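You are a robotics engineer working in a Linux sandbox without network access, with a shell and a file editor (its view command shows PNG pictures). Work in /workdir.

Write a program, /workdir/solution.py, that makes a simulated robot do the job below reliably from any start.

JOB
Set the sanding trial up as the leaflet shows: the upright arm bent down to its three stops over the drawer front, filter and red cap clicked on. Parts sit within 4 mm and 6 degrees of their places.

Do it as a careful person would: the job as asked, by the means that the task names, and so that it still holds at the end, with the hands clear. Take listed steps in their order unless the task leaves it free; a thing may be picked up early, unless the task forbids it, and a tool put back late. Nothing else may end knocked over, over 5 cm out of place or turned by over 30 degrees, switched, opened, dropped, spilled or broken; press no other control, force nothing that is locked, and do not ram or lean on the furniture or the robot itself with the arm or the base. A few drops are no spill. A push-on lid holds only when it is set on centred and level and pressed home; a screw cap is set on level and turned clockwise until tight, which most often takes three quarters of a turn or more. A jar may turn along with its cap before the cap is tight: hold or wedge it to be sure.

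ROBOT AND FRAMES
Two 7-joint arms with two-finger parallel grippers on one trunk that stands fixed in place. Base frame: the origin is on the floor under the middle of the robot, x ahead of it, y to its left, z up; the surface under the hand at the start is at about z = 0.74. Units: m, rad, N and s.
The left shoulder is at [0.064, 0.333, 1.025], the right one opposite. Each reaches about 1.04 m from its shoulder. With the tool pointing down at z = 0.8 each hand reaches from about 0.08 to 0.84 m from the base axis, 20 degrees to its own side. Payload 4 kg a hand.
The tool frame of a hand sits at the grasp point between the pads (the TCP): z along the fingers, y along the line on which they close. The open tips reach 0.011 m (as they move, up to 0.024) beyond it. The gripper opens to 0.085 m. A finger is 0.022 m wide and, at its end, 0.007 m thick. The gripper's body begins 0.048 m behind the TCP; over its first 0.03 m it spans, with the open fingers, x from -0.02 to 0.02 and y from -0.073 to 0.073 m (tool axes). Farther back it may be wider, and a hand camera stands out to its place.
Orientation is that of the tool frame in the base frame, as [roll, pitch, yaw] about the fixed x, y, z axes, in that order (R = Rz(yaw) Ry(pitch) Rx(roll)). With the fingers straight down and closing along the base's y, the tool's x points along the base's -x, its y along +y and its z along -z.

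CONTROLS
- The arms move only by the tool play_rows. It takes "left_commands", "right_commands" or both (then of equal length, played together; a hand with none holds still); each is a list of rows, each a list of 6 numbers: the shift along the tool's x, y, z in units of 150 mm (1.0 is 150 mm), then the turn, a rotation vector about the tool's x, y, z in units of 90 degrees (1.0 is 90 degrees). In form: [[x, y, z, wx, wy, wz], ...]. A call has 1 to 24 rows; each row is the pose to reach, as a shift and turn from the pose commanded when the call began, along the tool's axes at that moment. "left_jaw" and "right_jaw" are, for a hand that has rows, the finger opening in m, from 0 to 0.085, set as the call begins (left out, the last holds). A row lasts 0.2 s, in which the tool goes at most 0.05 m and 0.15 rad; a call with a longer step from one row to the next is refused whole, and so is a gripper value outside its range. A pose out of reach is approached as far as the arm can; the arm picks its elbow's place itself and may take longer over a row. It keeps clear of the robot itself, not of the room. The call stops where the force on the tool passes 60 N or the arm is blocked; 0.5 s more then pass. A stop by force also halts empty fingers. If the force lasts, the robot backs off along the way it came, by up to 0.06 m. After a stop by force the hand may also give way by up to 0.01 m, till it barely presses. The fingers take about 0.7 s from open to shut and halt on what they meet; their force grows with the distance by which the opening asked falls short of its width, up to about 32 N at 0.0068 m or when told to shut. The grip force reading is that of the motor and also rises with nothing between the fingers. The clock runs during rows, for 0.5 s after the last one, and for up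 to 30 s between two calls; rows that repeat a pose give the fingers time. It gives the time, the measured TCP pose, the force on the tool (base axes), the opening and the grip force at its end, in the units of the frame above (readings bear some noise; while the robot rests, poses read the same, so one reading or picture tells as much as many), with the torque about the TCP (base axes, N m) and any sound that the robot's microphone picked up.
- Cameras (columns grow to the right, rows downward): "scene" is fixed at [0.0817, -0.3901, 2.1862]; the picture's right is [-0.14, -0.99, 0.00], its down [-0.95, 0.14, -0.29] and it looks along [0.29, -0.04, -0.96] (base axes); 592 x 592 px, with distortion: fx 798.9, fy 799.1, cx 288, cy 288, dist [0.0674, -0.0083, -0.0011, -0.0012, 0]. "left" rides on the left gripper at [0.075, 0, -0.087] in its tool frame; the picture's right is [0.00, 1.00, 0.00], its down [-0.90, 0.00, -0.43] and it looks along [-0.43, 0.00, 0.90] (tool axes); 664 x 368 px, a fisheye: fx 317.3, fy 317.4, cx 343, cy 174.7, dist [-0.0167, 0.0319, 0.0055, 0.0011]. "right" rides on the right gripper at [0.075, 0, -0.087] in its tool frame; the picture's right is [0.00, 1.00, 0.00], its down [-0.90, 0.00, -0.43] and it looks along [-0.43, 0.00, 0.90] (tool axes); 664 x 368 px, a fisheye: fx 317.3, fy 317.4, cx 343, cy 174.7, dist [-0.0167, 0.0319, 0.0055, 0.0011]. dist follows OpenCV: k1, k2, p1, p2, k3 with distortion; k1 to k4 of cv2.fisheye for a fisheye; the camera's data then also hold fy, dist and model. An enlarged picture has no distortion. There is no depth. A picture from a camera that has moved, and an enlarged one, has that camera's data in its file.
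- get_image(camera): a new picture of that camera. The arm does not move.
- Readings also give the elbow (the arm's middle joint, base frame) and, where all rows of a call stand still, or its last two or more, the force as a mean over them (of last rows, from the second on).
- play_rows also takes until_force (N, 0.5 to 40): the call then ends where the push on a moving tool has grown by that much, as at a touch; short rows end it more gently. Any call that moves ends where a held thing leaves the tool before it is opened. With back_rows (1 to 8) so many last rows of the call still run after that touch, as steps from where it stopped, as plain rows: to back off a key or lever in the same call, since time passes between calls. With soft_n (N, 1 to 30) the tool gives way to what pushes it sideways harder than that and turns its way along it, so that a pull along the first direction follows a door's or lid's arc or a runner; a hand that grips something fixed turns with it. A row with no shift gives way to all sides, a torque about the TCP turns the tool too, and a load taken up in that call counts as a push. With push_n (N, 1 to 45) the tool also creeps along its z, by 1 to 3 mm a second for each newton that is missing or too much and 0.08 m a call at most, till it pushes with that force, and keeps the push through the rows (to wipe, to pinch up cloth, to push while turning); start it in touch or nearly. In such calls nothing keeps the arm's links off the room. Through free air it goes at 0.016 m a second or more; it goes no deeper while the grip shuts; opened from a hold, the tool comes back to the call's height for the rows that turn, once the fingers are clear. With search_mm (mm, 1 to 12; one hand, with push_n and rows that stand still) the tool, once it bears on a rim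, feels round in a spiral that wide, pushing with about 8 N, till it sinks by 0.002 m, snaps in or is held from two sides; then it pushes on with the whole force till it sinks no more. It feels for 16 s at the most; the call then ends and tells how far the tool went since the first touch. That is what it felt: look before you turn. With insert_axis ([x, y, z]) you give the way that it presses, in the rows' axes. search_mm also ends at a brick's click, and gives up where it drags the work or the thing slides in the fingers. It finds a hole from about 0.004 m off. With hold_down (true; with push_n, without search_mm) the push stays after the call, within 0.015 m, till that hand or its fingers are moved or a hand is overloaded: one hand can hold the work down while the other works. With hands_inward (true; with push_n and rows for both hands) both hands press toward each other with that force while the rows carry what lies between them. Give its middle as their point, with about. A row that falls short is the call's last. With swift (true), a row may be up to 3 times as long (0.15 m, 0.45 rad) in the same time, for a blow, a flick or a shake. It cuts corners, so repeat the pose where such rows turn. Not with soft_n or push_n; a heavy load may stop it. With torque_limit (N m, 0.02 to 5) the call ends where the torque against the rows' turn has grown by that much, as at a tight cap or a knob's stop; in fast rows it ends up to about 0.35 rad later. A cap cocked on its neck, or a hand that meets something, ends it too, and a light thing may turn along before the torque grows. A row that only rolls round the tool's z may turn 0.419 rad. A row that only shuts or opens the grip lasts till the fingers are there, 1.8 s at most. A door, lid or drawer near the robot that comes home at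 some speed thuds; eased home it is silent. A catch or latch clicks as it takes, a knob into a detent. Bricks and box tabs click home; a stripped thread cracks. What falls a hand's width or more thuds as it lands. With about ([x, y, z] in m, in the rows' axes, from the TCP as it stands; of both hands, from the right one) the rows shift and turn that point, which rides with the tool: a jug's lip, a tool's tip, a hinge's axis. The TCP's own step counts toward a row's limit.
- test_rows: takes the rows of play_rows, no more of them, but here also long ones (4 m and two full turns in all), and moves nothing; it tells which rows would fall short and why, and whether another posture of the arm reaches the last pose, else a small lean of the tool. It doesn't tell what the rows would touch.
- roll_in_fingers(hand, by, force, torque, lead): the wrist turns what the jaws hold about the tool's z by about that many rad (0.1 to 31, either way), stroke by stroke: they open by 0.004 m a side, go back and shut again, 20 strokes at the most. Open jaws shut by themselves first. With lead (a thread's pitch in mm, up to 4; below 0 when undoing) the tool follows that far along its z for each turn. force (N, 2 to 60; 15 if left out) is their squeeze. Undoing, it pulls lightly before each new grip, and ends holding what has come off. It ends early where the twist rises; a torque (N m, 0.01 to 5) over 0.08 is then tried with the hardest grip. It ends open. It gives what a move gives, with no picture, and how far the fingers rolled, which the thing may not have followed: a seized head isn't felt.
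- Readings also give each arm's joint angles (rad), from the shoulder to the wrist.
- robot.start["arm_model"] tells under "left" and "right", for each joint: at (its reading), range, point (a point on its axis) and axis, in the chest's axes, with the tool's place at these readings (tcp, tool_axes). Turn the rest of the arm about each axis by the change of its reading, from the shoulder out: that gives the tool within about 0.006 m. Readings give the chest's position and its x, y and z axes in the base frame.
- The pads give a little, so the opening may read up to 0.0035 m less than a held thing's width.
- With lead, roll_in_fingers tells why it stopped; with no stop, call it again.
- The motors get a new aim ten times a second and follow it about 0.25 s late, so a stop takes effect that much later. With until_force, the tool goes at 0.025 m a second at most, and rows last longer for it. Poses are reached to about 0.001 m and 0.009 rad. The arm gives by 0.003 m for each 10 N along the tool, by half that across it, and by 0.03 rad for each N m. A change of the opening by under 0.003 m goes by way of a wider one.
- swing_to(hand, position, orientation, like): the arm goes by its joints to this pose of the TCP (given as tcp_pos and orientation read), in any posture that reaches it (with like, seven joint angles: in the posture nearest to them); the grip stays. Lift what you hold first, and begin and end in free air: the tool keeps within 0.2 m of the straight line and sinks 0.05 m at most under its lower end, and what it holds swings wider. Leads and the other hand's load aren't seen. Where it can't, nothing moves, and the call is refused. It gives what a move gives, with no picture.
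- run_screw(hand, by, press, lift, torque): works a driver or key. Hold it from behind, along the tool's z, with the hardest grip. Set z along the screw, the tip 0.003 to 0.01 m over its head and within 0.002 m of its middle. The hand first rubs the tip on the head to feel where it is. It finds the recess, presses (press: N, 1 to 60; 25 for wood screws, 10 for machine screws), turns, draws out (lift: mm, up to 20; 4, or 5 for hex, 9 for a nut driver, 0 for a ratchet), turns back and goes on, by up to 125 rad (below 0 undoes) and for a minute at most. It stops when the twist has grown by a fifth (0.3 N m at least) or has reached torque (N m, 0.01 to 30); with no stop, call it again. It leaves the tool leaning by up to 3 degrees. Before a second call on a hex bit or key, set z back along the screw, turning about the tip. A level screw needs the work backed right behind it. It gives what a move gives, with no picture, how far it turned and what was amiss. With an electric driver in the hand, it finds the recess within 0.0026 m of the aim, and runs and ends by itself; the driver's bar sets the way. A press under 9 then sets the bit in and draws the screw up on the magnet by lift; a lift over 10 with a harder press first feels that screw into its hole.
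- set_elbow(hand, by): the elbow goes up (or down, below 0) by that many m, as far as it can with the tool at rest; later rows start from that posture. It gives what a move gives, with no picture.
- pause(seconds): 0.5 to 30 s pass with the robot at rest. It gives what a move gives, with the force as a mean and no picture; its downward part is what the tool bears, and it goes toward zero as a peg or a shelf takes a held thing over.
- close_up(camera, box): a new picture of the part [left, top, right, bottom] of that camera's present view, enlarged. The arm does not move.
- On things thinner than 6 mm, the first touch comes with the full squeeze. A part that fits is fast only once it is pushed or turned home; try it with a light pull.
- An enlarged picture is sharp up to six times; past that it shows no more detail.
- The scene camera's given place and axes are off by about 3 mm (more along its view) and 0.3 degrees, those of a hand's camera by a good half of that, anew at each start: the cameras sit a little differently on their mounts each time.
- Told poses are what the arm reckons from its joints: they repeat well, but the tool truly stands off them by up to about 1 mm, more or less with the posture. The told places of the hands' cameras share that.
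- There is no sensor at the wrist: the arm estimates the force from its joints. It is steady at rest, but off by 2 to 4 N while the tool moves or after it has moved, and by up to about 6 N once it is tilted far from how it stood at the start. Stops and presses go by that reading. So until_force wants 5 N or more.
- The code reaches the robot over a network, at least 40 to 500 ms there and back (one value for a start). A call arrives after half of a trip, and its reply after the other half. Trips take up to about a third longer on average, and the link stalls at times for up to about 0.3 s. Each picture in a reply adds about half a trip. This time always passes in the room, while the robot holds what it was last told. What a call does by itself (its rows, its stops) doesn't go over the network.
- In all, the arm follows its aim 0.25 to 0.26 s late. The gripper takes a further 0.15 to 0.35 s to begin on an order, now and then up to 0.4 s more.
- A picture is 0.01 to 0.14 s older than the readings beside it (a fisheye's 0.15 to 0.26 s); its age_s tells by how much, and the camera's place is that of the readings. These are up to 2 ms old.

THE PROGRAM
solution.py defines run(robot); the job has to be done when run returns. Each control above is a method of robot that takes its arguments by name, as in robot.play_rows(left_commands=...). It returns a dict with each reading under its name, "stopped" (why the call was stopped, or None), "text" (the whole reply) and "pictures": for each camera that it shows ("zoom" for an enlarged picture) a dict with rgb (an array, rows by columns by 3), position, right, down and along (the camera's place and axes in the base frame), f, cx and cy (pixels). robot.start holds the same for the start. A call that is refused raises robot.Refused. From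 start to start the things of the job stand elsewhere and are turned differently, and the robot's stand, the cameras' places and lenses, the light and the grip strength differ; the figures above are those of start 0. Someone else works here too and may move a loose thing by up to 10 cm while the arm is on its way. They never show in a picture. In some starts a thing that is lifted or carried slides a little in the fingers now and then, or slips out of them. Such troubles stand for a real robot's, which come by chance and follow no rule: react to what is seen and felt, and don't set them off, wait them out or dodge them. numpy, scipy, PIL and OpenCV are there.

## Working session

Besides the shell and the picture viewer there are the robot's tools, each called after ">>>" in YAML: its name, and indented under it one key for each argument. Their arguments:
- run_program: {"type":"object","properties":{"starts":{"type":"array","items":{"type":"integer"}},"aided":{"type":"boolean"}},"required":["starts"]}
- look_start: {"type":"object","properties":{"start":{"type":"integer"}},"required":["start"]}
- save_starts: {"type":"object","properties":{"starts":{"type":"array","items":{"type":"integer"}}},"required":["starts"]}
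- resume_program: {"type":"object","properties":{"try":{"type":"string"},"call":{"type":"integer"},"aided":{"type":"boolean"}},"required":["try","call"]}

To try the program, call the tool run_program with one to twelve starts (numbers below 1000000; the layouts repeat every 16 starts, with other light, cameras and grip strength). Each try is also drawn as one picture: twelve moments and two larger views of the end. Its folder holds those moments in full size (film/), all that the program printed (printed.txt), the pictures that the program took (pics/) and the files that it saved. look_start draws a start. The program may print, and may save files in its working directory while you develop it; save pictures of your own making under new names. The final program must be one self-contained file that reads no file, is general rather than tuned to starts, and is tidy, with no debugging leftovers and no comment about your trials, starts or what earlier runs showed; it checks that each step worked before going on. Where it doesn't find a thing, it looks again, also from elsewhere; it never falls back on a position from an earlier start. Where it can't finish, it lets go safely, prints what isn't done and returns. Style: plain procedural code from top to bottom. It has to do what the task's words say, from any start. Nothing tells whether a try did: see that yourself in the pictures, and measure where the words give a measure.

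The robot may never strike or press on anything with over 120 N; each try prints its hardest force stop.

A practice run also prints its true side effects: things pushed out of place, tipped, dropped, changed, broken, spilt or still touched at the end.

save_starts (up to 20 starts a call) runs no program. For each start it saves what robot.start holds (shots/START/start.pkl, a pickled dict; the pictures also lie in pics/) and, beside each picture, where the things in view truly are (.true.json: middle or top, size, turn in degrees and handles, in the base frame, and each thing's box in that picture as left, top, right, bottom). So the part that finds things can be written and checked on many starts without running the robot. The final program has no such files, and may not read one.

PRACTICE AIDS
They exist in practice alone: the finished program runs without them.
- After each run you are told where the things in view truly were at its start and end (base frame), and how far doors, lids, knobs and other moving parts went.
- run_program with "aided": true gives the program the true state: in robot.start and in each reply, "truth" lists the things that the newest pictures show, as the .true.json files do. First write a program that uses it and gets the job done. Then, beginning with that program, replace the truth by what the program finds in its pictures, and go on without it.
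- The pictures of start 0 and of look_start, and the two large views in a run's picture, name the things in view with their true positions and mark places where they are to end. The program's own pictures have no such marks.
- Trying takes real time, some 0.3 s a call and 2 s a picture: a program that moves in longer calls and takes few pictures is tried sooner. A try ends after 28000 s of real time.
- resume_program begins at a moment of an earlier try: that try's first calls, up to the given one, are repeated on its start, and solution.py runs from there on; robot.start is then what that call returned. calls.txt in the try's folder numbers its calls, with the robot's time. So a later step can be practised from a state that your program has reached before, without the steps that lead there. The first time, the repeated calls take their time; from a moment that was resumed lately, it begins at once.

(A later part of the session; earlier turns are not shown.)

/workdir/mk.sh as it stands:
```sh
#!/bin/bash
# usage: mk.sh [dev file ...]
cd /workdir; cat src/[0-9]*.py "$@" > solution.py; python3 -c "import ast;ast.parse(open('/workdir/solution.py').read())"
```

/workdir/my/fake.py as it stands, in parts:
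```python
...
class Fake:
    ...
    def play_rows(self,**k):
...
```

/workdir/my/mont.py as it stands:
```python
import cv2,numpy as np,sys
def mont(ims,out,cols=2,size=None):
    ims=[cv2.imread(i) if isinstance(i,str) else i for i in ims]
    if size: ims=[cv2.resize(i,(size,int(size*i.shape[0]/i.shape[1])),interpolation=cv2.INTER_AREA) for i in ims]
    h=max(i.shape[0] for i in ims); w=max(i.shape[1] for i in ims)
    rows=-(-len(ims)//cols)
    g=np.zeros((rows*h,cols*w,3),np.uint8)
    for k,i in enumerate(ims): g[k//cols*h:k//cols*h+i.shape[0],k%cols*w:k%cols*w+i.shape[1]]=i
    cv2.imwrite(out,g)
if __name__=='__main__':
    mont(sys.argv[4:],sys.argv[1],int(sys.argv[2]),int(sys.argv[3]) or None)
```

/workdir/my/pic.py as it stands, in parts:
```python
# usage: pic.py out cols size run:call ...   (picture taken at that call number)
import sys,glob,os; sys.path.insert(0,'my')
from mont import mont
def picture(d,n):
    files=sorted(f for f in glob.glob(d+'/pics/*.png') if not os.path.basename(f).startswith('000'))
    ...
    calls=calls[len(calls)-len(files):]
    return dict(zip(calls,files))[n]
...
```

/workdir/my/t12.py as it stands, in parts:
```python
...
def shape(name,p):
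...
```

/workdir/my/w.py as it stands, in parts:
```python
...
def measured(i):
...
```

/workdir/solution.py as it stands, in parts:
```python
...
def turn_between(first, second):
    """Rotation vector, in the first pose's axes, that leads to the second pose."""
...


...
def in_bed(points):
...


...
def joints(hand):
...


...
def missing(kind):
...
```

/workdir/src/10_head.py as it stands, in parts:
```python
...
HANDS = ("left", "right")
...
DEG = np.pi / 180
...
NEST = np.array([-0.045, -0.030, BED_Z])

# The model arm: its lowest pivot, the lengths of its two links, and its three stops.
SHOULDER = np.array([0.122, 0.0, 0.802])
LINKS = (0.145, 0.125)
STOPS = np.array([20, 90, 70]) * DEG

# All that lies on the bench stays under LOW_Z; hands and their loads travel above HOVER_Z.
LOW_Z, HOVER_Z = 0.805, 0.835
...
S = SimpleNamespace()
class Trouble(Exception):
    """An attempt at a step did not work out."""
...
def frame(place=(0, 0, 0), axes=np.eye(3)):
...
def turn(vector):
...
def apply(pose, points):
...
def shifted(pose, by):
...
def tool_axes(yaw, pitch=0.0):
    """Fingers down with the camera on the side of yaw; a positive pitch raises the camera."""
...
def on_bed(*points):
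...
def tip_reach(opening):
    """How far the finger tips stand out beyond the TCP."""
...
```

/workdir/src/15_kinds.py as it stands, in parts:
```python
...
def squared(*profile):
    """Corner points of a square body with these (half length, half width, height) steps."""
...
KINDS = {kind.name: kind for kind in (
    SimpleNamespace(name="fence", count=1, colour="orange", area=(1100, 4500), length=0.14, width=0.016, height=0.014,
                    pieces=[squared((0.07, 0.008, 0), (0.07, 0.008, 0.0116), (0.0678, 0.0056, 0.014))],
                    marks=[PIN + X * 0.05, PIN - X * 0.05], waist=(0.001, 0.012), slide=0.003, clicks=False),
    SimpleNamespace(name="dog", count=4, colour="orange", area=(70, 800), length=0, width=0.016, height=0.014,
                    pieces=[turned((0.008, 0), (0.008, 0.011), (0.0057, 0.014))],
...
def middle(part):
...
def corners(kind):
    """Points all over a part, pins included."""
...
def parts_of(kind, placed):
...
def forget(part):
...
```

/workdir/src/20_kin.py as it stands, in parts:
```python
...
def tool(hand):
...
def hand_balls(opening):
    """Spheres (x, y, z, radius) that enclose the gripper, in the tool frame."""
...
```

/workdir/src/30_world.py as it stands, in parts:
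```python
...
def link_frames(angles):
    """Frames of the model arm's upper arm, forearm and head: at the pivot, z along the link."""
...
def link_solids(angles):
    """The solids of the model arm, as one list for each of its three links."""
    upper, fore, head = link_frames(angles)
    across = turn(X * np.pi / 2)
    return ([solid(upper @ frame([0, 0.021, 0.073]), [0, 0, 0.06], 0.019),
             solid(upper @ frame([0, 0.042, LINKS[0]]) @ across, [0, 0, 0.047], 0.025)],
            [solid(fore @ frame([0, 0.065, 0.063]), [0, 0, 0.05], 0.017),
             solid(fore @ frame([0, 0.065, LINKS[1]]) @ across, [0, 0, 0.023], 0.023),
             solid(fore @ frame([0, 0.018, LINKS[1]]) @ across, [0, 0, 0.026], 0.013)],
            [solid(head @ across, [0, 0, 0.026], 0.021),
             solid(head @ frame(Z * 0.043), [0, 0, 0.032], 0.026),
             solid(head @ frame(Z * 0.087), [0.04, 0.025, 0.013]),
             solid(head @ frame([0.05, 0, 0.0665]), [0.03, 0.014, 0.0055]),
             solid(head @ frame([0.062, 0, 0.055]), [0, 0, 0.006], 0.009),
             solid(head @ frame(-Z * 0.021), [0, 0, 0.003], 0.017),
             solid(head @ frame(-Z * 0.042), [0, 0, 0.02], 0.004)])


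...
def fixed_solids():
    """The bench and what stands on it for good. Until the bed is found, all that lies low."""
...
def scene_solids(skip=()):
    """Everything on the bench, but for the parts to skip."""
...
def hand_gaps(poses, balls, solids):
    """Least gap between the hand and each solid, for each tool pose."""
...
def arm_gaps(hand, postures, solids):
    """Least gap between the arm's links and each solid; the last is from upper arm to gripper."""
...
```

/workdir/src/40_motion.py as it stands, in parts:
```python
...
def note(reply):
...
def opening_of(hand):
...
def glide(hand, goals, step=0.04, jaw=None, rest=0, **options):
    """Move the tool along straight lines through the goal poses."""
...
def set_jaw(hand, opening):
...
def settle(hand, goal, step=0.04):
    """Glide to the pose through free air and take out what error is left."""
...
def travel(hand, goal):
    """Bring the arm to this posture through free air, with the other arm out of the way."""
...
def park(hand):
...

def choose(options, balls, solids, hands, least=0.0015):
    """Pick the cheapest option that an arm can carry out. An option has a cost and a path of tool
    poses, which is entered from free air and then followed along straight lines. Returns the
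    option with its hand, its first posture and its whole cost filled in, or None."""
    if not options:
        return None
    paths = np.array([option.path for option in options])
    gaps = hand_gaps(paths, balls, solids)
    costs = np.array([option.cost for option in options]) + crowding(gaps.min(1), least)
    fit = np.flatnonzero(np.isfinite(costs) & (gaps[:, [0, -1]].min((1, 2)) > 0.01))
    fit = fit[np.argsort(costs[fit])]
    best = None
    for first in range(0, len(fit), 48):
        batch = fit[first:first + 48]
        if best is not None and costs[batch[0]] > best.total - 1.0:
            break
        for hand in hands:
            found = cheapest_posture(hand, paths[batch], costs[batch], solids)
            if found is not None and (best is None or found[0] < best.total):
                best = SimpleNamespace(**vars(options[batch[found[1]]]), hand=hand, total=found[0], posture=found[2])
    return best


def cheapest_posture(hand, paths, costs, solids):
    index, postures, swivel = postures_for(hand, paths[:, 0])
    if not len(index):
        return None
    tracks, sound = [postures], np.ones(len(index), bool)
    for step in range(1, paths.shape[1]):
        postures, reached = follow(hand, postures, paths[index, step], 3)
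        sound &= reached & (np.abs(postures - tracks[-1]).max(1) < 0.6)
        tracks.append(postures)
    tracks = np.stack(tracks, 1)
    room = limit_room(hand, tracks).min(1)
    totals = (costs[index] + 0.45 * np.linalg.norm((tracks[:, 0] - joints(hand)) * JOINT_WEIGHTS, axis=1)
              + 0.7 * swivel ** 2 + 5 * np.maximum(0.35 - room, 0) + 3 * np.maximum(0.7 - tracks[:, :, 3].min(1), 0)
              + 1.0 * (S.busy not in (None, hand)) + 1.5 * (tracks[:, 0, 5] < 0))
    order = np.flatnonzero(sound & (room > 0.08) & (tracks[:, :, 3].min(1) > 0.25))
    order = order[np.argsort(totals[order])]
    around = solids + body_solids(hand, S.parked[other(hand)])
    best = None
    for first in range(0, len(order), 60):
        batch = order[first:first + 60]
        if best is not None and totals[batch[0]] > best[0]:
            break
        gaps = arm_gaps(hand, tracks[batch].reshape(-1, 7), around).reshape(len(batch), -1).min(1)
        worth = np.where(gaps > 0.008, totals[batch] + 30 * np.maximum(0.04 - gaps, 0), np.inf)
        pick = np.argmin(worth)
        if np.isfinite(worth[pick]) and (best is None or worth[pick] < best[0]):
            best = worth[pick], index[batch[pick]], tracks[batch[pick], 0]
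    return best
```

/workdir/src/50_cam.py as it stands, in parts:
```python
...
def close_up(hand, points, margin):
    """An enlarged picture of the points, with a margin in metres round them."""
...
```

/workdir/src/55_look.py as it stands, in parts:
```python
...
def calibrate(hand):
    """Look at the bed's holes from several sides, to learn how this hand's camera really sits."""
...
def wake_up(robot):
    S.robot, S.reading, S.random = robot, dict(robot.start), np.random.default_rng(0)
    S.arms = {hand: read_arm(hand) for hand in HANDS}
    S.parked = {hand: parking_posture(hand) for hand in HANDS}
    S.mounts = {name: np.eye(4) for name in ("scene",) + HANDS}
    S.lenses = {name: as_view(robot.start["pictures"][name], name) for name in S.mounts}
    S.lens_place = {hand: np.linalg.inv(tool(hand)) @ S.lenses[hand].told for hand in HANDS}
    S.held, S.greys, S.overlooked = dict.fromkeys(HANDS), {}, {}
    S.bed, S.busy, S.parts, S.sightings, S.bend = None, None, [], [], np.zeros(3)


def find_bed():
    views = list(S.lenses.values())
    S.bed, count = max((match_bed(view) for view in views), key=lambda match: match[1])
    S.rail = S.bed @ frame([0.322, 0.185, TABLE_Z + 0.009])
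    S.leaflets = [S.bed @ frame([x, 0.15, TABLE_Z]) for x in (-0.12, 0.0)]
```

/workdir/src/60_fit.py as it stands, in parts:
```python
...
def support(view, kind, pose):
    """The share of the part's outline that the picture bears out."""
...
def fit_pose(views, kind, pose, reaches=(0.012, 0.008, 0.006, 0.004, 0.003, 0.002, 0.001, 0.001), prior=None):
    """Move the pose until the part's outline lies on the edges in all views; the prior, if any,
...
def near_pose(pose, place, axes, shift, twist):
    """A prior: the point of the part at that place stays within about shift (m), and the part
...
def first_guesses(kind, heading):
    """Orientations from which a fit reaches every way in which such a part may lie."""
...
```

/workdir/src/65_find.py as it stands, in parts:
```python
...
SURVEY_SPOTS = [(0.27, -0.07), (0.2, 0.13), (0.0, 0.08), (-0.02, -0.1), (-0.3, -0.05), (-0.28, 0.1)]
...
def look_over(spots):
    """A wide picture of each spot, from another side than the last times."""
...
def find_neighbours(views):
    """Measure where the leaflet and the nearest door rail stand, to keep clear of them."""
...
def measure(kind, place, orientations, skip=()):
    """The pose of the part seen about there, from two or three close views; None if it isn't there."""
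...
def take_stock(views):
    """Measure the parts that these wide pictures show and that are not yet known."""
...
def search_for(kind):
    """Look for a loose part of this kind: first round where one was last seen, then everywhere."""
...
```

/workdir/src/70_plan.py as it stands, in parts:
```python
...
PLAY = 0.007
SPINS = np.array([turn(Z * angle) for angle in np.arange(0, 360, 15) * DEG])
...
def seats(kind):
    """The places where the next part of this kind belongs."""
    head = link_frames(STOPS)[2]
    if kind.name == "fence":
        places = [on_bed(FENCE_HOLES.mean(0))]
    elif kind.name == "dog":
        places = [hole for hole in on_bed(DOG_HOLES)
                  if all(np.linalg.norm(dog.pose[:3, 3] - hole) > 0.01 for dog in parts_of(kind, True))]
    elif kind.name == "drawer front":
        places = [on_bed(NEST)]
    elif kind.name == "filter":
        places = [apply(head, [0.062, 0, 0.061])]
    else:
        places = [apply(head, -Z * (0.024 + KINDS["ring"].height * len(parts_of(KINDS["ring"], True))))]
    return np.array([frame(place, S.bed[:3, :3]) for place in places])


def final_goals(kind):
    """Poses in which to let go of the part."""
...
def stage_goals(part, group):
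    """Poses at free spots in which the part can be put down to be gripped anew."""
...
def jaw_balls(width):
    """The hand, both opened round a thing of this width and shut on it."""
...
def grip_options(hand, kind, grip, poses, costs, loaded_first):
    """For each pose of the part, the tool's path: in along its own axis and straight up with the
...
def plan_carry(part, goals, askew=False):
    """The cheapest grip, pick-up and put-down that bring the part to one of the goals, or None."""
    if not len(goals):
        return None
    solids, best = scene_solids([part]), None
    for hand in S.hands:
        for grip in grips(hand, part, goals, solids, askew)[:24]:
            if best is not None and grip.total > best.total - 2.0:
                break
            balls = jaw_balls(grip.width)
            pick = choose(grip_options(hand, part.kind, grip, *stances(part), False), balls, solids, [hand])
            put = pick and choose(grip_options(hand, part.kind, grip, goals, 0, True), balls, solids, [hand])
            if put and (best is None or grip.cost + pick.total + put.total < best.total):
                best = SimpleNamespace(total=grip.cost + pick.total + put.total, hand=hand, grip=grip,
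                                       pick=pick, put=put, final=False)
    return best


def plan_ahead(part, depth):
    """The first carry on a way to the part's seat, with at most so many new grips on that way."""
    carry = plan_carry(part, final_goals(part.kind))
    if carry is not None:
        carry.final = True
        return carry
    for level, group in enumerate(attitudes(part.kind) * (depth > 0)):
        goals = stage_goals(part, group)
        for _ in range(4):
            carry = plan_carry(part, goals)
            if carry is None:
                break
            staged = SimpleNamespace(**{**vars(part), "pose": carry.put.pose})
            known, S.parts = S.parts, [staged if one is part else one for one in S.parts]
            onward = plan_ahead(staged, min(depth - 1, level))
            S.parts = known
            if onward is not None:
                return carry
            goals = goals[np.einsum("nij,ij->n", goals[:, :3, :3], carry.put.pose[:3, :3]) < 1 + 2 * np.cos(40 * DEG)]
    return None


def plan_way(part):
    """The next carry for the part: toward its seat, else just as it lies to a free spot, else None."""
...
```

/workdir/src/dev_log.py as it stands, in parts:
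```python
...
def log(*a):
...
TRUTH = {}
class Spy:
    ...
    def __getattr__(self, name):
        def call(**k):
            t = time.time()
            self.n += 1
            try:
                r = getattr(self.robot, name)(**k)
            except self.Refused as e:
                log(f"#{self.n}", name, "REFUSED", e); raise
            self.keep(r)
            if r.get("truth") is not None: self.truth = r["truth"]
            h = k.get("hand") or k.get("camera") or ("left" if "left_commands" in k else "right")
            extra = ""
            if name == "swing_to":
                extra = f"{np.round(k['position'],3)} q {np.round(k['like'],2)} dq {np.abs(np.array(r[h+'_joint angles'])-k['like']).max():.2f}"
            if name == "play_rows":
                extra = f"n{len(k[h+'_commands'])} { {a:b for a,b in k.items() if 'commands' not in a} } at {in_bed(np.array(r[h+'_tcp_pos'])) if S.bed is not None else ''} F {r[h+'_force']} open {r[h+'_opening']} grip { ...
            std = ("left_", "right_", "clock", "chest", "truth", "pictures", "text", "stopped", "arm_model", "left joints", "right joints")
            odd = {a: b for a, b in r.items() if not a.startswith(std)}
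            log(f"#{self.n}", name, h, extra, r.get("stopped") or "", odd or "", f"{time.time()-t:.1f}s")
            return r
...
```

```bash
cd /workdir && cat > src/80_handle.py <<'E'
# ---------------------------------------------------------------- handling a part

def feel_to(hand, goal, force=7):
    """Move gently toward the pose, up to a touch. Returns how far short of it the tool ends."""
    glide(hand, goal, 0.005, until_force=force)
    return np.linalg.norm(tool(hand)[:3, 3] - goal[:3, 3])


def leave(hand):
    """Take the hand back into free air by the way noted for that."""
    way, S.way_out[hand] = S.way_out[hand], []
    if way:
        glide(hand, way, 0.02)


def glance(hand, kind, pose, prior):
    """The part's pose refitted to one close view from where the hand is, or None if it isn't there."""
    view = close_up(hand, apply(pose, corners(kind)), 0.015)
    pose, (view,) = fit_pose([view], kind, pose, (0.006, 0.004, 0.003, 0.002, 0.001, 0.001), prior)
    return pose if support(view, kind, pose) > 0.35 else None


def apart(kind, first, second):
    """How far the ends of a part's axis lie apart in two poses."""
    ends = np.array([X, -X]) * kind.length / 2 if kind.length else np.array([Z * kind.height, 0 * Z])
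    return np.linalg.norm(apply(first, ends) - apply(second, ends), axis=1).max()


def lose(part, why):
    """Give up what is known about the part, and the attempt with it."""
    forget(part)
    raise Trouble(f"the {part.kind.name} {why}")


def pick_up(part, carry):
    hand, kind, path = carry.hand, part.kind, carry.pick.path
    S.last_seen = middle(part)
    travel(hand, carry.pick.posture)
    set_jaw(hand, carry.grip.width + PLAY)
    S.way_out[hand] = path[:1]
    settle(hand, path[1], 0.02)
    seen = glance(hand, kind, part.pose,
                  near_pose(part.pose, middle(part), np.eye(3), [0.01, 0.01, 0.0003], [0.005, 0.005, 0.05 * kind.length + 0.005]))
    if seen is None or apart(kind, seen, part.pose) > 0.006:
        lose(part, "is no longer where it was")
    path = seen @ np.linalg.inv(part.pose) @ np.array(path)
    settle(hand, path[1])
    S.way_out[hand] = [path[1], path[0]]
    if feel_to(hand, path[2]) > 0.002:
        lose(part, "could not be reached")
    set_jaw(hand, max(carry.grip.width - 0.009, 0))
    S.pinched = opening_of(hand)
    if not -0.006 < S.pinched - carry.grip.width < 0.002:
        set_jaw(hand, carry.grip.width + PLAY)
        lose(part, "is not between the fingers")
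    part.in_hand = carry.grip.in_hand
    S.held[hand], S.way_out[hand] = part, list(path[3:])
    leave(hand)
    check_grip(hand)


def check_grip(hand):
    part = S.held[hand]
    if opening_of(hand) < S.pinched - 0.004:
        S.held[hand] = None
        lose(part, "slipped out of the fingers")
    S.last_seen = tool(hand)[:3, 3]


def measure_hold(hand):
    """Refit how the part sits in the fingers, and return how far that is from what was thought."""
    part, pose = S.held[hand], tool(hand)
    thought = pose @ part.in_hand
    pinch = apply(pose, Z * (tip_reach(S.pinched) - 0.004))
    seen = glance(hand, part.kind, thought, near_pose(thought, pinch, pose[:3, :3], [0.003, 0.0003, 0.001], [0.01, 0.1, 0.01]))
    check_grip(hand)
    if seen is None:
        raise Trouble(f"the {part.kind.name} does not sit well in the fingers")
    part.in_hand = np.linalg.inv(pose) @ seen
    return apart(part.kind, thought, seen)


def bring(hand, goals):
    """Carry the held part above one of the goals. Returns that goal and the tool's path to it."""
    part = S.held[hand]
    grip = SimpleNamespace(width=S.pinched + 0.002)
    for _ in range(3):
        grip.in_hand = part.in_hand
        put = choose(grip_options(hand, part.kind, grip, goals, 0, True), jaw_balls(grip.width),
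                     scene_solids([part]), [hand], least=0.0005)
        if put is None:
            break
        travel(hand, put.posture)
        check_grip(hand)
        if measure_hold(hand) < 0.003:
            return put.pose, put.pose @ np.linalg.inv(part.in_hand) @ np.linalg.inv(put.path[2]) @ np.array(put.path)
    raise Trouble(f"the {part.kind.name} cannot be brought to its place as it is held")


def let_go(hand, path):
    """Open the fingers and draw them back to the last pose but one of the path."""
    set_jaw(hand, S.pinched + 0.002 + PLAY)
    S.held[hand], S.way_out[hand] = None, [path[4]]
    glide(hand, tool(hand) @ np.linalg.inv(path[2]) @ path[3], 0.01)


def set_down(hand, goals):
    """Put the held part down at a free spot, and measure how it has come to rest."""
    part = S.held[hand]
    goal, path = bring(hand, goals)
    S.way_out[hand] = [path[1], path[0]]
    settle(hand, shifted(path[2], Z * 0.006), 0.02)
    feel_to(hand, shifted(path[2], -Z * 0.001), 5)
    let_go(hand, path)
    part.pose = goal
    leave(hand)
    find_again(part)


def find_again(part):
    """Measure a part anew about where it was let go."""
    heading = np.arctan2(part.pose[1, 0], part.pose[0, 0])
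    guesses = [frame(axes=part.pose[:3, :3])] + first_guesses(part.kind, heading)
    S.last_seen, part.placed = middle(part), False
    pose = measure(part.kind, middle(part), guesses, [part])
    if pose is None:
        lose(part, "has not stayed where it was let go")
    part.pose = pose


def engagement(kind):
    """How far the part slides between or on its guides, down to its seat."""
    if kind.name in ("ring", "cap"):
        return POST_LENGTH - KINDS["ring"].height * len(parts_of(KINDS["ring"], True))
    return 0.011 if kind.name == "filter" else 0.014


def push_down(hand, force, **options):
    down = (-Z @ tool(hand)[:3, :3]).tolist()
    return note(S.robot.play_rows(**{hand + "_commands": [[0] * 6] * 8}, push_n=force, insert_axis=down, **options))


def seat(hand):
    """Put the held part in its place, and see that it is there."""
    part = S.held[hand]
    kind, depth = part.kind, engagement(part.kind) - part.kind.slide
    goal, path = bring(hand, final_goals(kind))
    S.way_out[hand] = [path[1], path[0]]
    settle(hand, shifted(path[2], Z * (depth + 0.004)), 0.02)
    if feel_to(hand, path[2]) > 0.003 or kind.clicks:
        push_down(hand, 20 if kind.clicks else 9, search_mm=4)
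    check_grip(hand)
    if tool(hand)[2, 3] - path[2][2, 3] > 0.004:
        raise Trouble(f"the {kind.name} did not go in")
    let_go(hand, path)
    part.pose = shifted(goal, -Z * kind.slide)
    seen = glance(hand, kind, part.pose, near_pose(part.pose, middle(part), np.eye(3), [0.001, 0.001, 0.002], [0.05] * 3))
    part.placed = seen is not None and apart(kind, seen, part.pose) < 0.0025
    leave(hand)
    if not part.placed:
        find_again(part)


E
cat > src/85_bend.py <<'E'
# ---------------------------------------------------------------- bending the model arm

def push_spot(joint):
    """Where to push each link toward its stop, and the surface's normal there, in the link's frame."""
    top = 0.061 - (KINDS["filter"].height if parts_of(KINDS["filter"], True) else 0.011)
    return (([0.025, 0.021, LINKS[0]], X), ([0.023, 0.065, LINKS[1]], X), ([PORT, 0, top], -Z))[joint]


def push_options(joint, angles):
    """Paths on which the shut finger tips lead the link through these angles."""
    spot, normal = push_spot(joint)
    bends = [np.where(np.arange(3) == joint, angle, S.bend) for angle in angles]
    links = np.array([link_frames(bend)[joint] for bend in bends])
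    spots, normals = links[:, :3, :3] @ spot + links[:, :3, 3], links[:, :3, :3] @ normal
    slants = np.arctan2(normals @ S.bed[:3, 0], normals[:, 2])
    tips = squared((0.011, 0.007, 0))
    balls = np.vstack([hand_balls(0), [0, 0, -0.23, 0.064], [0, 0, -0.29, 0.08]])
    balls = balls[balls[:, 2] < -0.015]
    options = []
    for share in (1, 0.8, 0.6, 0.4):
        for lean in np.array([0, -20, 20, -40, 40]) * DEG:
            for spin in SPINS[::3]:
                path = []
                for place, outward, slant in zip(spots, normals, slants):
                    axes = frame(axes=S.bed[:3, :3]) @ turn(Y * share * slant) @ turn(X * lean) @ spin @ tool_axes(0)
                    tip = place + outward * (apply(axes, tips) @ outward).max()
                    path.append(shifted(axes, tip) @ frame(-Z * tip_reach(0)))
                gap = min(hand_gaps(pose, balls, sum(link_solids(bend), [])).min() for pose, bend in zip(path, bends))
                askew = (1 + np.einsum("ni,ni->n", np.array(path)[:, :3, 2], normals)).max()
                if gap > 0.006:
                    path = [shifted(path[0], normals[0] * 0.045)] + path + [shifted(path[-3], normals[-3] * 0.045)]
                    options.append(SimpleNamespace(cost=share + 3 * askew + 100 * max(0.02 - gap, 0), path=path))
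    return options


def bend_joint(joint):
    """Push one joint of the model arm to its stop; the joints below it are at theirs."""
    beyond = 0.012 / np.linalg.norm(np.array(push_spot(joint)[0])[::2])
    angles = np.append(np.linspace(min(S.bend[joint], STOPS[joint] - beyond), STOPS[joint] - beyond, 9),
                       STOPS[joint] + beyond * np.array([0, 0.5, 1]))
    choice = choose(push_options(joint, angles), hand_balls(0), fixed_solids(), S.hands,
                    at_first=sum(link_solids(S.bend), []))
    if choice is None:
        raise Trouble("no hand can push the model arm")
    hand, path = choice.hand, choice.path
    travel(hand, choice.posture)
    set_jaw(hand, 0)
    if not glide(hand, path[1:-4], 0.005, until_force=15)["stopped"]:
        glide(hand, path[-4:-1], 0.002, until_force=7)
    at_stop = np.linalg.norm(tool(hand)[:3, 3] - path[-4][:3, 3]) < 0.006
    reached = np.argmin([np.linalg.norm(tool(hand)[:3, 3] - pose[:3, 3]) for pose in path[1:-1]])
    S.bend[joint] = min(angles[reached], STOPS[joint])
    glide(hand, shifted(tool(hand), link_frames(S.bend)[joint][:3, :3] @ push_spot(joint)[1] * 0.045), 0.02)
    if not at_stop:
        raise Trouble("the model arm's joint was not felt at its stop")
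    S.bend[joint] = STOPS[joint]


E
cat > src/90_main.py <<'E'
# ---------------------------------------------------------------- the job

def get_ready():
    """Find the bed, learn how the cameras sit, and take stock of the loose parts."""
    find_bed()
    shoulders = {hand: np.linalg.norm((S.arms[hand].points[0] - on_bed(NEST))[:2]) for hand in HANDS}
    order = sorted(HANDS, key=shoulders.get, reverse=True)
    for hand in order:
        park(hand)
    S.hands = [hand for hand in order if shoulders[hand] < 0.8 and calibrate(hand)]
    views = look_over(SURVEY_SPOTS)
    find_neighbours(views)
    take_stock(views)


def carry_one(kind):
    """Take one loose part of this kind a step toward its place; those that lie awry come first."""
    if not parts_of(kind, False):
        search_for(kind)
    for part in sorted(parts_of(kind, False), key=lambda part: part.pose[2, 2]):
        carry = plan_way(part)
        if carry is not None:
            pick_up(part, carry)
            if carry.final:
                seat(carry.hand)
            else:
                set_down(carry.hand, carry.goals)
            return
    raise Trouble(f"the {kind.name} cannot be gripped where it lies")


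def recover():
    """After a mishap: get the hands into free air, and put down what they hold."""
    for hand in HANDS:
        leave(hand)
        part = S.held[hand]
        if part is not None:
            set_down(hand, stage_goals(part, [frame(axes=S.bed[:3, :3].T @ part.pose[:3, :3])]))


def persist(step, done, tries):
    """Repeat a step until it is done; returns whether it is."""
    for _ in range(tries):
        if done():
            return True
        try:
            recover()
            step()
        except Trouble as trouble:
            print("Trying again:", trouble)
    return done()


def fit_all(name):
    kind = KINDS[name]
    return persist(lambda: carry_one(kind), lambda: len(parts_of(kind, True)) == kind.count, 8 + 2 * kind.count)


def bend_arm():
    return persist(lambda: bend_joint(np.flatnonzero(S.bend < STOPS)[0]), lambda: (S.bend == STOPS).all(), 7)


def run(robot):
    wake_up(robot)
    get_ready()
    for name in ("fence", "dog", "drawer front", "arm", "filter", "ring", "cap"):
        if not (bend_arm() if name == "arm" else fit_all(name)):
            print("Not done:", name)
            break
    for hand in HANDS:
        leave(hand)
    park(S.busy)
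E
python3 - <<'E'
p='src/10_head.py'; s=open(p).read()
s=s.replace('''# The model arm: its lowest pivot, the lengths of its two links, and its three stops.''','''# The model arm: its lowest pivot, the lengths of its two links, its three stops, how far the
# filter's port stands out from the head's axis, and the length of the post.''')
s=s.replace("STOPS = np.array([20, 90, 70]) * DEG\n","STOPS = np.array([20, 90, 70]) * DEG\nPORT, POST_LENGTH = 0.062, 0.037\n")
open(p,'w').write(s)
p='src/30_world.py'; s=open(p).read()
s=s.replace("frame([0.062, 0, 0.055])","frame([PORT, 0, 0.055])")
open(p,'w').write(s)
p='src/70_plan.py'; s=open(p).read()
s=s.replace("[0.062, 0, 0.061]","[PORT, 0, 0.061]")
s=s.replace("pick=pick, put=put, final=False)","pick=pick, put=put, goals=goals, final=False)")
s=s.replace('''            if onward is not None:
                return carry''','''            if onward is not None:
                carry.goals = carry.put.pose[None]
                return carry''')
open(p,'w').write(s)
p='src/55_look.py'; s=open(p).read()
s=s.replace("S.held, S.greys, S.overlooked = dict.fromkeys(HANDS), {}, {}","S.held, S.way_out, S.greys, S.overlooked = dict.fromkeys(HANDS), dict.fromkeys(HANDS), {}, {}")
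s=s.replace('''    S.rail = S.bed @''','''    S.last_seen = on_bed(NEST)
    S.rail = S.bed @''')
open(p,'w').write(s)
p='src/40_motion.py'; s=open(p).read()
s=s.replace("def choose(options, balls, solids, hands, least=0.0015):","def choose(options, balls, solids, hands, least=0.0015, at_first=()):")
s=s.replace('''poses, which is entered from free air and then followed along straight lines. Returns the
    option with its hand, its first posture and its whole cost filled in, or None."""''','''poses, which is entered from free air and then followed along straight lines; further solids
    may count at its first pose only. Returns the option with its hand, its first posture and its
    whole cost filled in, or None."""''')
s=s.replace("cheapest_posture(hand, paths[batch], costs[batch], solids)","cheapest_posture(hand, paths[batch], costs[batch], solids, at_first)")
s=s.replace("def cheapest_posture(hand, paths, costs, solids):","def cheapest_posture(hand, paths, costs, solids, at_first):")
s=s.replace('''        worth = np.where''','''        if at_first:
            gaps = np.minimum(gaps, arm_gaps(hand, tracks[batch, 0], at_first).min(1))
        worth = np.where''')
open(p,'w').write(s)
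E
cat > my/t21.py <<'E'
exec(open('my/w.py').read())
for i in map(int,sys.argv[1:]):
    measured(i); o=f'{i}:'; S.parts=[]
    for joint in range(3):
        t=time.time()
        beyond = 0.012 / np.linalg.norm(np.array(push_spot(joint)[0])[::2])
        angles = np.append(np.linspace(0, STOPS[joint] - beyond, 9), STOPS[joint] + beyond * np.array([0, 0.5, 1]))
        op=push_options(joint, angles)
        c=choose(op, hand_balls(0), fixed_solids(), S.hands, at_first=sum(link_solids(S.bend), []))
        f=lambda p:(-p[:3,2]@S.bed[:3,:3]).round(1)
        o+=f' [{len(op)} '+(f'{c.hand[0]} {f(c.path[0])}>{f(c.path[-1])} c{c.cost:.1f}/{c.total:.1f} q6 {c.posture[5]:.1f}' if c else 'NONE')+f' {time.time()-t:.0f}s]'
        S.bend[joint]=STOPS[joint]
    print(o)
E
python3 my/t21.py 0 1 3 7 9 13 14
```

```text
0: [142 r [1.  0.  0.3]>[0.8 0.  0.6] c0.9/1.6 q6 1.6 1s] [118 r [ 0.8 -0.3  0.5]>[-0.3 -0.3  0.9] c1.1/1.5 q6 1.3 1s] [29 r [ 0.8 -0.3  0.5]>[ 0.  -0.3  0.9] c1.6/2.3 q6 0.9 1s]
1: [142 r [1.  0.  0.3]>[0.8 0.  0.6] c0.9/1.6 q6 1.6 1s] [118 r [ 0.7 -0.6  0.3]>[-0.3 -0.6  0.7] c2.0/2.9 q6 0.7 1s] [29 r [ 0.8 -0.3  0.5]>[ 0.  -0.3  0.9] c1.4/2.5 q6 0.7 1s]
3: [142 r [1.  0.  0.3]>[0.8 0.  0.6] c0.9/1.6 q6 1.4 1s] [118 r [ 0.7 -0.6  0.3]>[-0.3 -0.6  0.7] c2.0/3.9 q6 1.0 2s] [29 r [ 0.6 -0.3  0.7]>[ 0.  -0.3  0.9] c1.6/2.6 q6 0.1 1s]
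7: [142 r [1.  0.  0.3]>[0.8 0.  0.6] c0.9/1.5 q6 1.7 1s] [118 r [0.8 0.  0.6]>[-0.3  0.   1. ] c0.9/1.3 q6 1.6 1s] [29 r [0.8 0.3 0.5]>[0.  0.3 0.9] c1.4/2.1 q6 1.4 1s]
9: [142 l [1.  0.  0.3]>[0.8 0.  0.6] c0.9/1.8 q6 1.6 1s] [118 l [0.7 0.  0.7]>[-0.2  0.   1. ] c1.0/1.5 q6 1.6 1s] [29 l [0.8 0.3 0.5]>[0.  0.3 0.9] c1.4/2.2 q6 1.3 1s]
13: [142 r [1.  0.  0.3]>[0.8 0.  0.6] c0.9/1.6 q6 1.4 1s] [118 r [0.7 0.  0.7]>[-0.2 -0.   1. ] c1.0/1.5 q6 1.1 1s] [29 r [0.8 0.3 0.5]>[0.  0.3 0.9] c1.4/2.3 q6 1.0 1s]
14: [142 r [1.  0.  0.3]>[0.8 0.  0.6] c0.9/1.5 q6 1.6 1s] [118 r [0.8 0.  0.6]>[-0.3  0.   1. ] c0.9/1.3 q6 1.5 1s] [29 r [0.8 0.3 0.5]>[0.  0.3 0.9] c1.4/2.1 q6 1.4 1s]
```

```bash
cd /workdir && python3 - <<'E'
p='src/40_motion.py'; s=open(p).read()
s=s.replace("+ 1.0 * (S.busy not in (None, hand)) + 1.5 * (tracks[:, 0, 5] < 0))","+ 1.0 * (S.busy not in (None, hand)) + np.clip(1.2 - 3 * tracks[:, :, 5].min(1), 0, 1.5))")
open(p,'w').write(s)
E
cat > src/dev_run.py <<'E'
def dump(name):
    d={k:v for k,v in vars(S).items() if k not in('robot','sightings','reading','lenses')}
    d['parts']=[(p.kind.name,p.pose,p.placed) for p in S.parts]; d['held']=dict.fromkeys(HANDS); d['truth']=TRUTH
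    d['lenses']={k:SimpleNamespace(**{**vars(v),'rgb':np.broadcast_to(np.uint8(0),v.rgb.shape[:2]+(1,)),'maps':{}}) for k,v in S.lenses.items()}
    pickle.dump(d,open(name,'wb'))
def mm(v): return (np.asarray(v)*1e3).round(1)
def wrap(name,before=None,after=None):
    f=globals()[name]
    def g(*a,**k):
        if before: before(*a,**k)
        r=f(*a,**k)
        if after: after(r,*a,**k)
        return r
    globals()[name]=g
GL=[]
def _fit(r,views,kind,pose,reaches=None,prior=None):
    if prior and len(views)==1 and hasattr(kind,'name'):
        v=views[0]; T=tool(v.name); c=Z*kind.height/2
        log('  GLANCE',kind.name,'tool',mm((apply(r[0],c)-apply(pose,c))@T[:3,:3]),'bed',mm((apply(r[0],c)-apply(pose,c))@S.bed[:3,:3]),'rot',np.degrees(pose[:3,:3]@turn_between(pose,r[0])@T[:3,:3]).round(1),'sup %.2f'%support(r[1][0],kind,r[0]))
        GL.append((S.robot.n,v.name,kind.name,pose,r[0],T,S.reading[v.name+'_opening'])); pickle.dump(GL,open('glances.pkl','wb'))
wrap('fit_pose',after=_fit)
wrap('best_fit',after=lambda r,views,kind,place,*a:log('FIT',kind.name,len(views),in_bed(place),'->',in_bed(apply(r[0],Z*kind.height/2)),(r[0][:3,2]@S.bed[:3,:3]).round(2),'score %.2f lead %.2f'%r[1:]))
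_tl=lambda p:np.degrees(np.arccos(np.clip(-p[2,2],-1,1)))
wrap('pick_up',before=lambda part,c:log('PICK',part.kind.name,in_bed(middle(part)),c.hand,'final' if c.final else 'stage','%.0f>%.0f'%(_tl(c.pick.path[2]),_tl(c.put.path[2])),'tip',mm(apply(np.linalg.inv(c.grip.in_hand),Z*tip_reach(c.grip.width))),'w',mm(c.grip.width)))
wrap('feel_to',after=lambda r,*a,**k:log('  FEEL short',mm(r)))
wrap('bring',after=lambda r,*a:log('  BRING to',in_bed(r[0][:3,3]),'q',joints(a[0]).round(2)))
wrap('push_down',after=lambda r,*a,**k:log('  PUSH',r['text'][:60] if 0 else [l for l in r['text'].split('\n') if not l.startswith(('left_','right_','chest','clock','truth'))]))
wrap('bend_joint',before=lambda j:(log('BEND',j),dump(f'ck_{S.robot.n}.pkl')))
wrap('carry_one',before=lambda k:(log('CARRY',k.name),dump(f'ck_{S.robot.n}.pkl')))
wrap('get_ready',after=lambda r:(log('READY',S.hands,{k.name:missing(k) for k in KINDS.values() if missing(k)}),dump('state.pkl')))
def print(*a): log('PRINT',*a)
_run=run
def run(robot):
    try: _run(Spy(robot))
    except Exception: log(traceback.format_exc())
    log('END')
E
python3 - <<'E'
p='/workdir/src/dev_log.py'; s=open(p).read()
s=s.replace('"left joints", "right joints")','"left joints", "right joints", "taken")')
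s=s.replace("if not a.startswith(std)}","if not a.startswith(std) and 'times;' not in a}")
s=s.replace('''at {in_bed(np.array(r[h+'_tcp_pos'])) if S.bed is not None else ''}''','''at {in_bed(np.array(r[h+'_tcp_pos'])) if getattr(S,'bed',None) is not None else ''}''')
open(p,'w').write(s)
E
cat > dev.sh <<'E'
#!/bin/bash
cd /workdir; ./mk.sh src/dev_log.py src/dev_run.py "$@"
E
chmod +x dev.sh; ./dev.sh
```

```text
(no output)
```

>>> run_program:
  starts: [3,6]
  aided: true

```text
start 3: the program crashed; ended at 4 s after 1 calls; force stops 0; side effects: none; picture: runs/011_start3/film.png
truly, at the start (base frame, m): bench dog middle [0.633, -0.098, 0.754], turned 109.0 degrees; bench dog middle [0.338, 0.067, 0.754], turned 100.0 degrees; bench dog middle [0.344, 0.033, 0.754], turned -15.0 degrees; bench dog middle [0.632, -0.049, 0.754], turned 72.0 degrees; back fence middle [0.543, 0.42, 0.767], turned -28.0 degrees; primed drawer front middle [0.48, 0.335, 0.761], turned 0.0 degrees; ring weight middle [0.39, -0.217, 0.746], turned -29.0 degrees; ring weight middle [0.483, -0.204, 0.746], turned -137.0 degrees; keeper cap middle [0.588, -0.117, 0.761], turned -90.0 degrees; dust filter middle [0.578, -0.067, 0.777], turned -90.0 degrees; sander head middle [0.451, -0.004, 1.117], turned to -0.0 degrees (shut 0.0, open 70.0); forearm link middle [0.539, -0.002, 1.015], turned to -0.0 degrees (shut 0.0, open 90.0); upper arm link middle [0.501, -0.002, 0.874], turned to -0.0 degrees (shut 0.0, open 20.0); trial bed middle [0.48, 0.12, 0.788], turned -90.0 degrees; trial arm kit board middle [0.48, 0.145, 0.753], turned -90.0 degrees; leaflet middle [0.744, 0.22, 0.873], turned -85.0 degrees
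truly, at the end (base frame, m): bench dog middle [0.633, -0.098, 0.754], turned 109.0 degrees; bench dog middle [0.338, 0.067, 0.754], turned 100.0 degrees; bench dog middle [0.344, 0.033, 0.754], turned -15.0 degrees; bench dog middle [0.632, -0.049, 0.754], turned 72.0 degrees; back fence middle [0.543, 0.42, 0.767], turned -28.0 degrees; primed drawer front middle [0.48, 0.335, 0.761], turned 0.0 degrees; ring weight middle [0.39, -0.217, 0.746], turned -29.0 degrees; ring weight middle [0.483, -0.204, 0.746], turned -137.0 degrees; keeper cap middle [0.588, -0.117, 0.761], turned -90.0 degrees; dust filter middle [0.578, -0.067, 0.777], turned -90.0 degrees; sander head middle [0.451, -0.004, 1.117], turned to -0.0 degrees (shut 0.0, open 70.0); forearm link middle [0.539, -0.002, 1.015], turned to -0.0 degrees (shut 0.0, open 90.0); upper arm link middle [0.501, -0.002, 0.874], turned to -0.0 degrees (shut 0.0, open 20.0); trial bed middle [0.48, 0.12, 0.788], turned -90.0 degrees; trial arm kit board middle [0.48, 0.145, 0.753], turned -90.0 degrees; leaflet middle [0.744, 0.22, 0.873], turned -85.0 degrees
truly, parts that move: sander head turns from 0 (shut) to 70 (open) degrees: -0 at the start, -0 to -0 on the way, -0 at the end; forearm link turns from 0 (shut) to 90 (open) degrees: -0 at the start, -0 to -0 on the way, -0 at the end; upper arm link turns from 0 (shut) to 20 (open) degrees: -0 at the start, -0 to -0 on the way, -0 at the end
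Traceback (most recent call last):
  File "solution.py", line 1774, in run
    try: _run(Spy(robot))
         ~~~~^^^^^^^^^^^^
  File "solution.py", line 1698, in run
    get_ready()
    ~~~~~~~~~^^
  File "solution.py", line 1751, in g
    r=f(*a,**k)
  File "solution.py", line 1642, in get_ready
    park(hand)
    ~~~~^^^^^^
  File "solution.py", line 577, in park
    travel(hand, S.parked[hand])
    ~~~~~~^^^^^^^^^^^^^^^^^^^^^^
  File "solution.py", line 561, in travel
    swing(hand, joints(hand), posture)
    ~~~~~^^^^^^^^^^^^^^^^^^^^^^^^^^^^^
  File "solution.py", line 543, in swing
    reply = note(S.robot.swing_to(hand=hand, position=places[-1].tolist(), like=goal.tolist(),
                 ~~~~~~~~~~~~~~~~^^^^^^^^^^^^^^^^^^^^^^^^^^^^^^^^^^^^^^^^^^^^^^^^^^^^^^^^^^^^^
  File "solution.py", line 1738, in call
    log(f"#{self.n}", name, h, extra, r.get("stopped") or "", odd or "", f"{time.time()-t:.1f}s")
    ~~~^^^^^^^^^^^^^^^^^^^^^^^^^^^^^^^^^^^^^^^^^^^^^^^^^^^^^^^^^^^^^^^^^^^^^^^^^^^^^^^^^^^^^^^^^^
  File "solution.py", line 1711, in log
    print(f"[{time.time()-_t0:5.0f}|{S.reading['clock'] if hasattr(S,'reading') else 0:5.0f}]", *a, file=_log, flush=True)
    ~~~~~^^^^^^^^^^^^^^^^^^^^^^^^^^^^^^^^^^^^^^^^^^^^^^^^^^^^^^^^^^^^^^^^^^^^^^^^^^^^^^^^^^^^^^^^^^^^^^^^^^^^^^^^^^^^^^^^^
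TypeError: print() got an unexpected keyword argument 'file'

During handling of the above exception, another exception occurred:

Traceback (most recent call last):
  File "solution.py", line 1775, in run
    except Exception: log(traceback.format_exc())
                      ~~~^^^^^^^^^^^^^^^^^^^^^^^^
  File "solution.py", line 1711, in log
    print(f"[{time.time()-_t0:5.0f}|{S.reading['clock'] if hasattr(S,'reading') else 0:5.0f}]", *a, file=_log, flush=True)
    ~~~~~^^^^^^^^^^^^^^^^^^^^^^^^^^^^^^^^^^^^^^^^^^^^^^^^^^^^^^^^^^^^^^^^^^^^^^^^^^^^^^^^^^^^^^^^^^^^^^^^^^^^^^^^^^^^^^^^^
TypeError: print() got an unexpected keyword argument 'file'

start 6: the program crashed; ended at 6 s after 1 calls; force stops 0; side effects: none; picture: runs/011_start6/film.png
truly, at the start (base frame, m): bench dog middle [0.365, -0.555, 0.766], turned -63.0 degrees; bench dog middle [0.475, -0.413, 0.754], turned -132.0 degrees; bench dog middle [0.336, -0.728, 0.754], turned 14.0 degrees; bench dog middle [0.372, -0.807, 0.754], turned -155.0 degrees; back fence middle [0.826, -0.3, 0.754], turned -18.0 degrees; primed drawer front middle [0.763, -0.405, 0.761], turned -40.0 degrees; ring weight middle [0.296, -0.563, 0.746], turned -157.0 degrees; ring weight middle [0.297, -0.786, 0.746], turned 33.0 degrees; keeper cap middle [0.474, -0.781, 0.761], turned -135.0 degrees; dust filter middle [0.503, -0.739, 0.777], turned -135.0 degrees; sander head middle [0.457, -0.605, 1.117], turned to -0.0 degrees (shut 0.0, open 70.0); forearm link middle [0.521, -0.665, 1.015], turned to -0.0 degrees (shut 0.0, open 90.0); upper arm link middle [0.494, -0.639, 0.874], turned to -0.0 degrees (shut 0.0, open 20.0); trial bed middle [0.566, -0.538, 0.788], turned -135.0 degrees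; trial arm kit board middle [0.583, -0.52, 0.753], turned -135.0 degrees
truly, at the end (base frame, m): bench dog middle [0.365, -0.555, 0.766], turned -63.0 degrees; bench dog middle [0.475, -0.413, 0.754], turned -132.0 degrees; bench dog middle [0.336, -0.728, 0.754], turned 14.0 degrees; bench dog middle [0.372, -0.807, 0.754], turned -155.0 degrees; back fence middle [0.826, -0.3, 0.754], turned -18.0 degrees; primed drawer front middle [0.763, -0.405, 0.761], turned -40.0 degrees; ring weight middle [0.296, -0.563, 0.746], turned -157.0 degrees; ring weight middle [0.297, -0.786, 0.746], turned 33.0 degrees; keeper cap middle [0.474, -0.781, 0.761], turned -135.0 degrees; dust filter middle [0.503, -0.739, 0.777], turned -135.0 degrees; sander head middle [0.457, -0.605, 1.117], turned to -0.0 degrees (shut 0.0, open 70.0); forearm link middle [0.521, -0.665, 1.015], turned to -0.0 degrees (shut 0.0, open 90.0); upper arm link middle [0.494, -0.639, 0.874], turned to -0.0 degrees (shut 0.0, open 20.0); trial bed middle [0.566, -0.538, 0.788], turned -135.0 degrees; trial arm kit board middle [0.583, -0.52, 0.753], turned -135.0 degrees
truly, parts that move: sander head turns from 0 (shut) to 70 (open) degrees: -0 at the start, -0 to -0 on the way, -0 at the end; forearm link turns from 0 (shut) to 90 (open) degrees: -0 at the start, -0 to -0 on the way, -0 at the end; upper arm link turns from 0 (shut) to 20 (open) degrees: -0 at the start, -0 to -0 on the way, -0 at the end
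t):
  File "solution.py", line 1774, in run
    try: _run(Spy(robot))
         ~~~~^^^^^^^^^^^^
  File "solution.py", line 1698, in run
    get_ready()
    ~~~~~~~~~^^
  File "solution.py", line 1751, in g
    r=f(*a,**k)
  File "solution.py", line 1642, in get_ready
    park(hand)
    ~~~~^^^^^^
  File "solution.py", line 577, in park
    travel(hand, S.parked[hand])
    ~~~~~~^^^^^^^^^^^^^^^^^^^^^^
  File "solution.py", line 561, in travel
    swing(hand, joints(hand), posture)
    ~~~~~^^^^^^^^^^^^^^^^^^^^^^^^^^^^^
  File "solution.py", line 539, in swing
    swing(hand, start, (start + goal) / 2)
    ~~~~~^^^^^^^^^^^^^^^^^^^^^^^^^^^^^^^^^
  File "solution.py", line 543, in swing
    reply = note(S.robot.swing_to(hand=hand, position=places[-1].tolist(), like=goal.tolist(),
                 ~~~~~~~~~~~~~~~~^^^^^^^^^^^^^^^^^^^^^^^^^^^^^^^^^^^^^^^^^^^^^^^^^^^^^^^^^^^^^
                                  orientation=Rotation.from_matrix(poses[-1, :3, :3]).as_euler("xyz").tolist()))
                                  ^^^^^^^^^^^^^^^^^^^^^^^^^^^^^^^^^^^^^^^^^^^^^^^^^^^^^^^^^^^^^^^^^^^^^^^^^^^^^
  File "solution.py", line 1738, in call
    log(f"#{self.n}", name, h, extra, r.get("stopped") or "", odd or "", f"{time.time()-t:.1f}s")
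    ~~~^^^^^^^^^^^^^^^^^^^^^^^^^^^^^^^^^^^^^^^^^^^^^^^^^^^^^^^^^^^^^^^^^^^^^^^^^^^^^^^^^^^^^^^^^^
  File "solution.py", line 1711, in log
    print(f"[{time.time()-_t0:5.0f}|{S.reading['clock'] if hasattr(S,'reading') else 0:5.0f}]", *a, file=_log, flush=True)
    ~~~~~^^^^^^^^^^^^^^^^^^^^^^^^^^^^^^^^^^^^^^^^^^^^^^^^^^^^^^^^^^^^^^^^^^^^^^^^^^^^^^^^^^^^^^^^^^^^^^^^^^^^^^^^^^^^^^^^^
TypeError: print() got an unexpected keyword argument 'file'

During handling of the above exception, another exception occurred:

Traceback (most recent call last):
  File "solution.py", line 1775, in run
    except Exception: log(traceback.format_exc())
                      ~~~^^^^^^^^^^^^^^^^^^^^^^^^
  File "solution.py", line 1711, in log
    print(f"[{time.time()-_t0:5.0f}|{S.reading['clock'] if hasattr(S,'reading') else 0:5.0f}]", *a, file=_log, flush=True)
    ~~~~~^^^^^^^^^^^^^^^^^^^^^^^^^^^^^^^^^^^^^^^^^^^^^^^^^^^^^^^^^^^^^^^^^^^^^^^^^^^^^^^^^^^^^^^^^^^^^^^^^^^^^^^^^^^^^^^^^
TypeError: print() got an unexpected keyword argument 'file'
```

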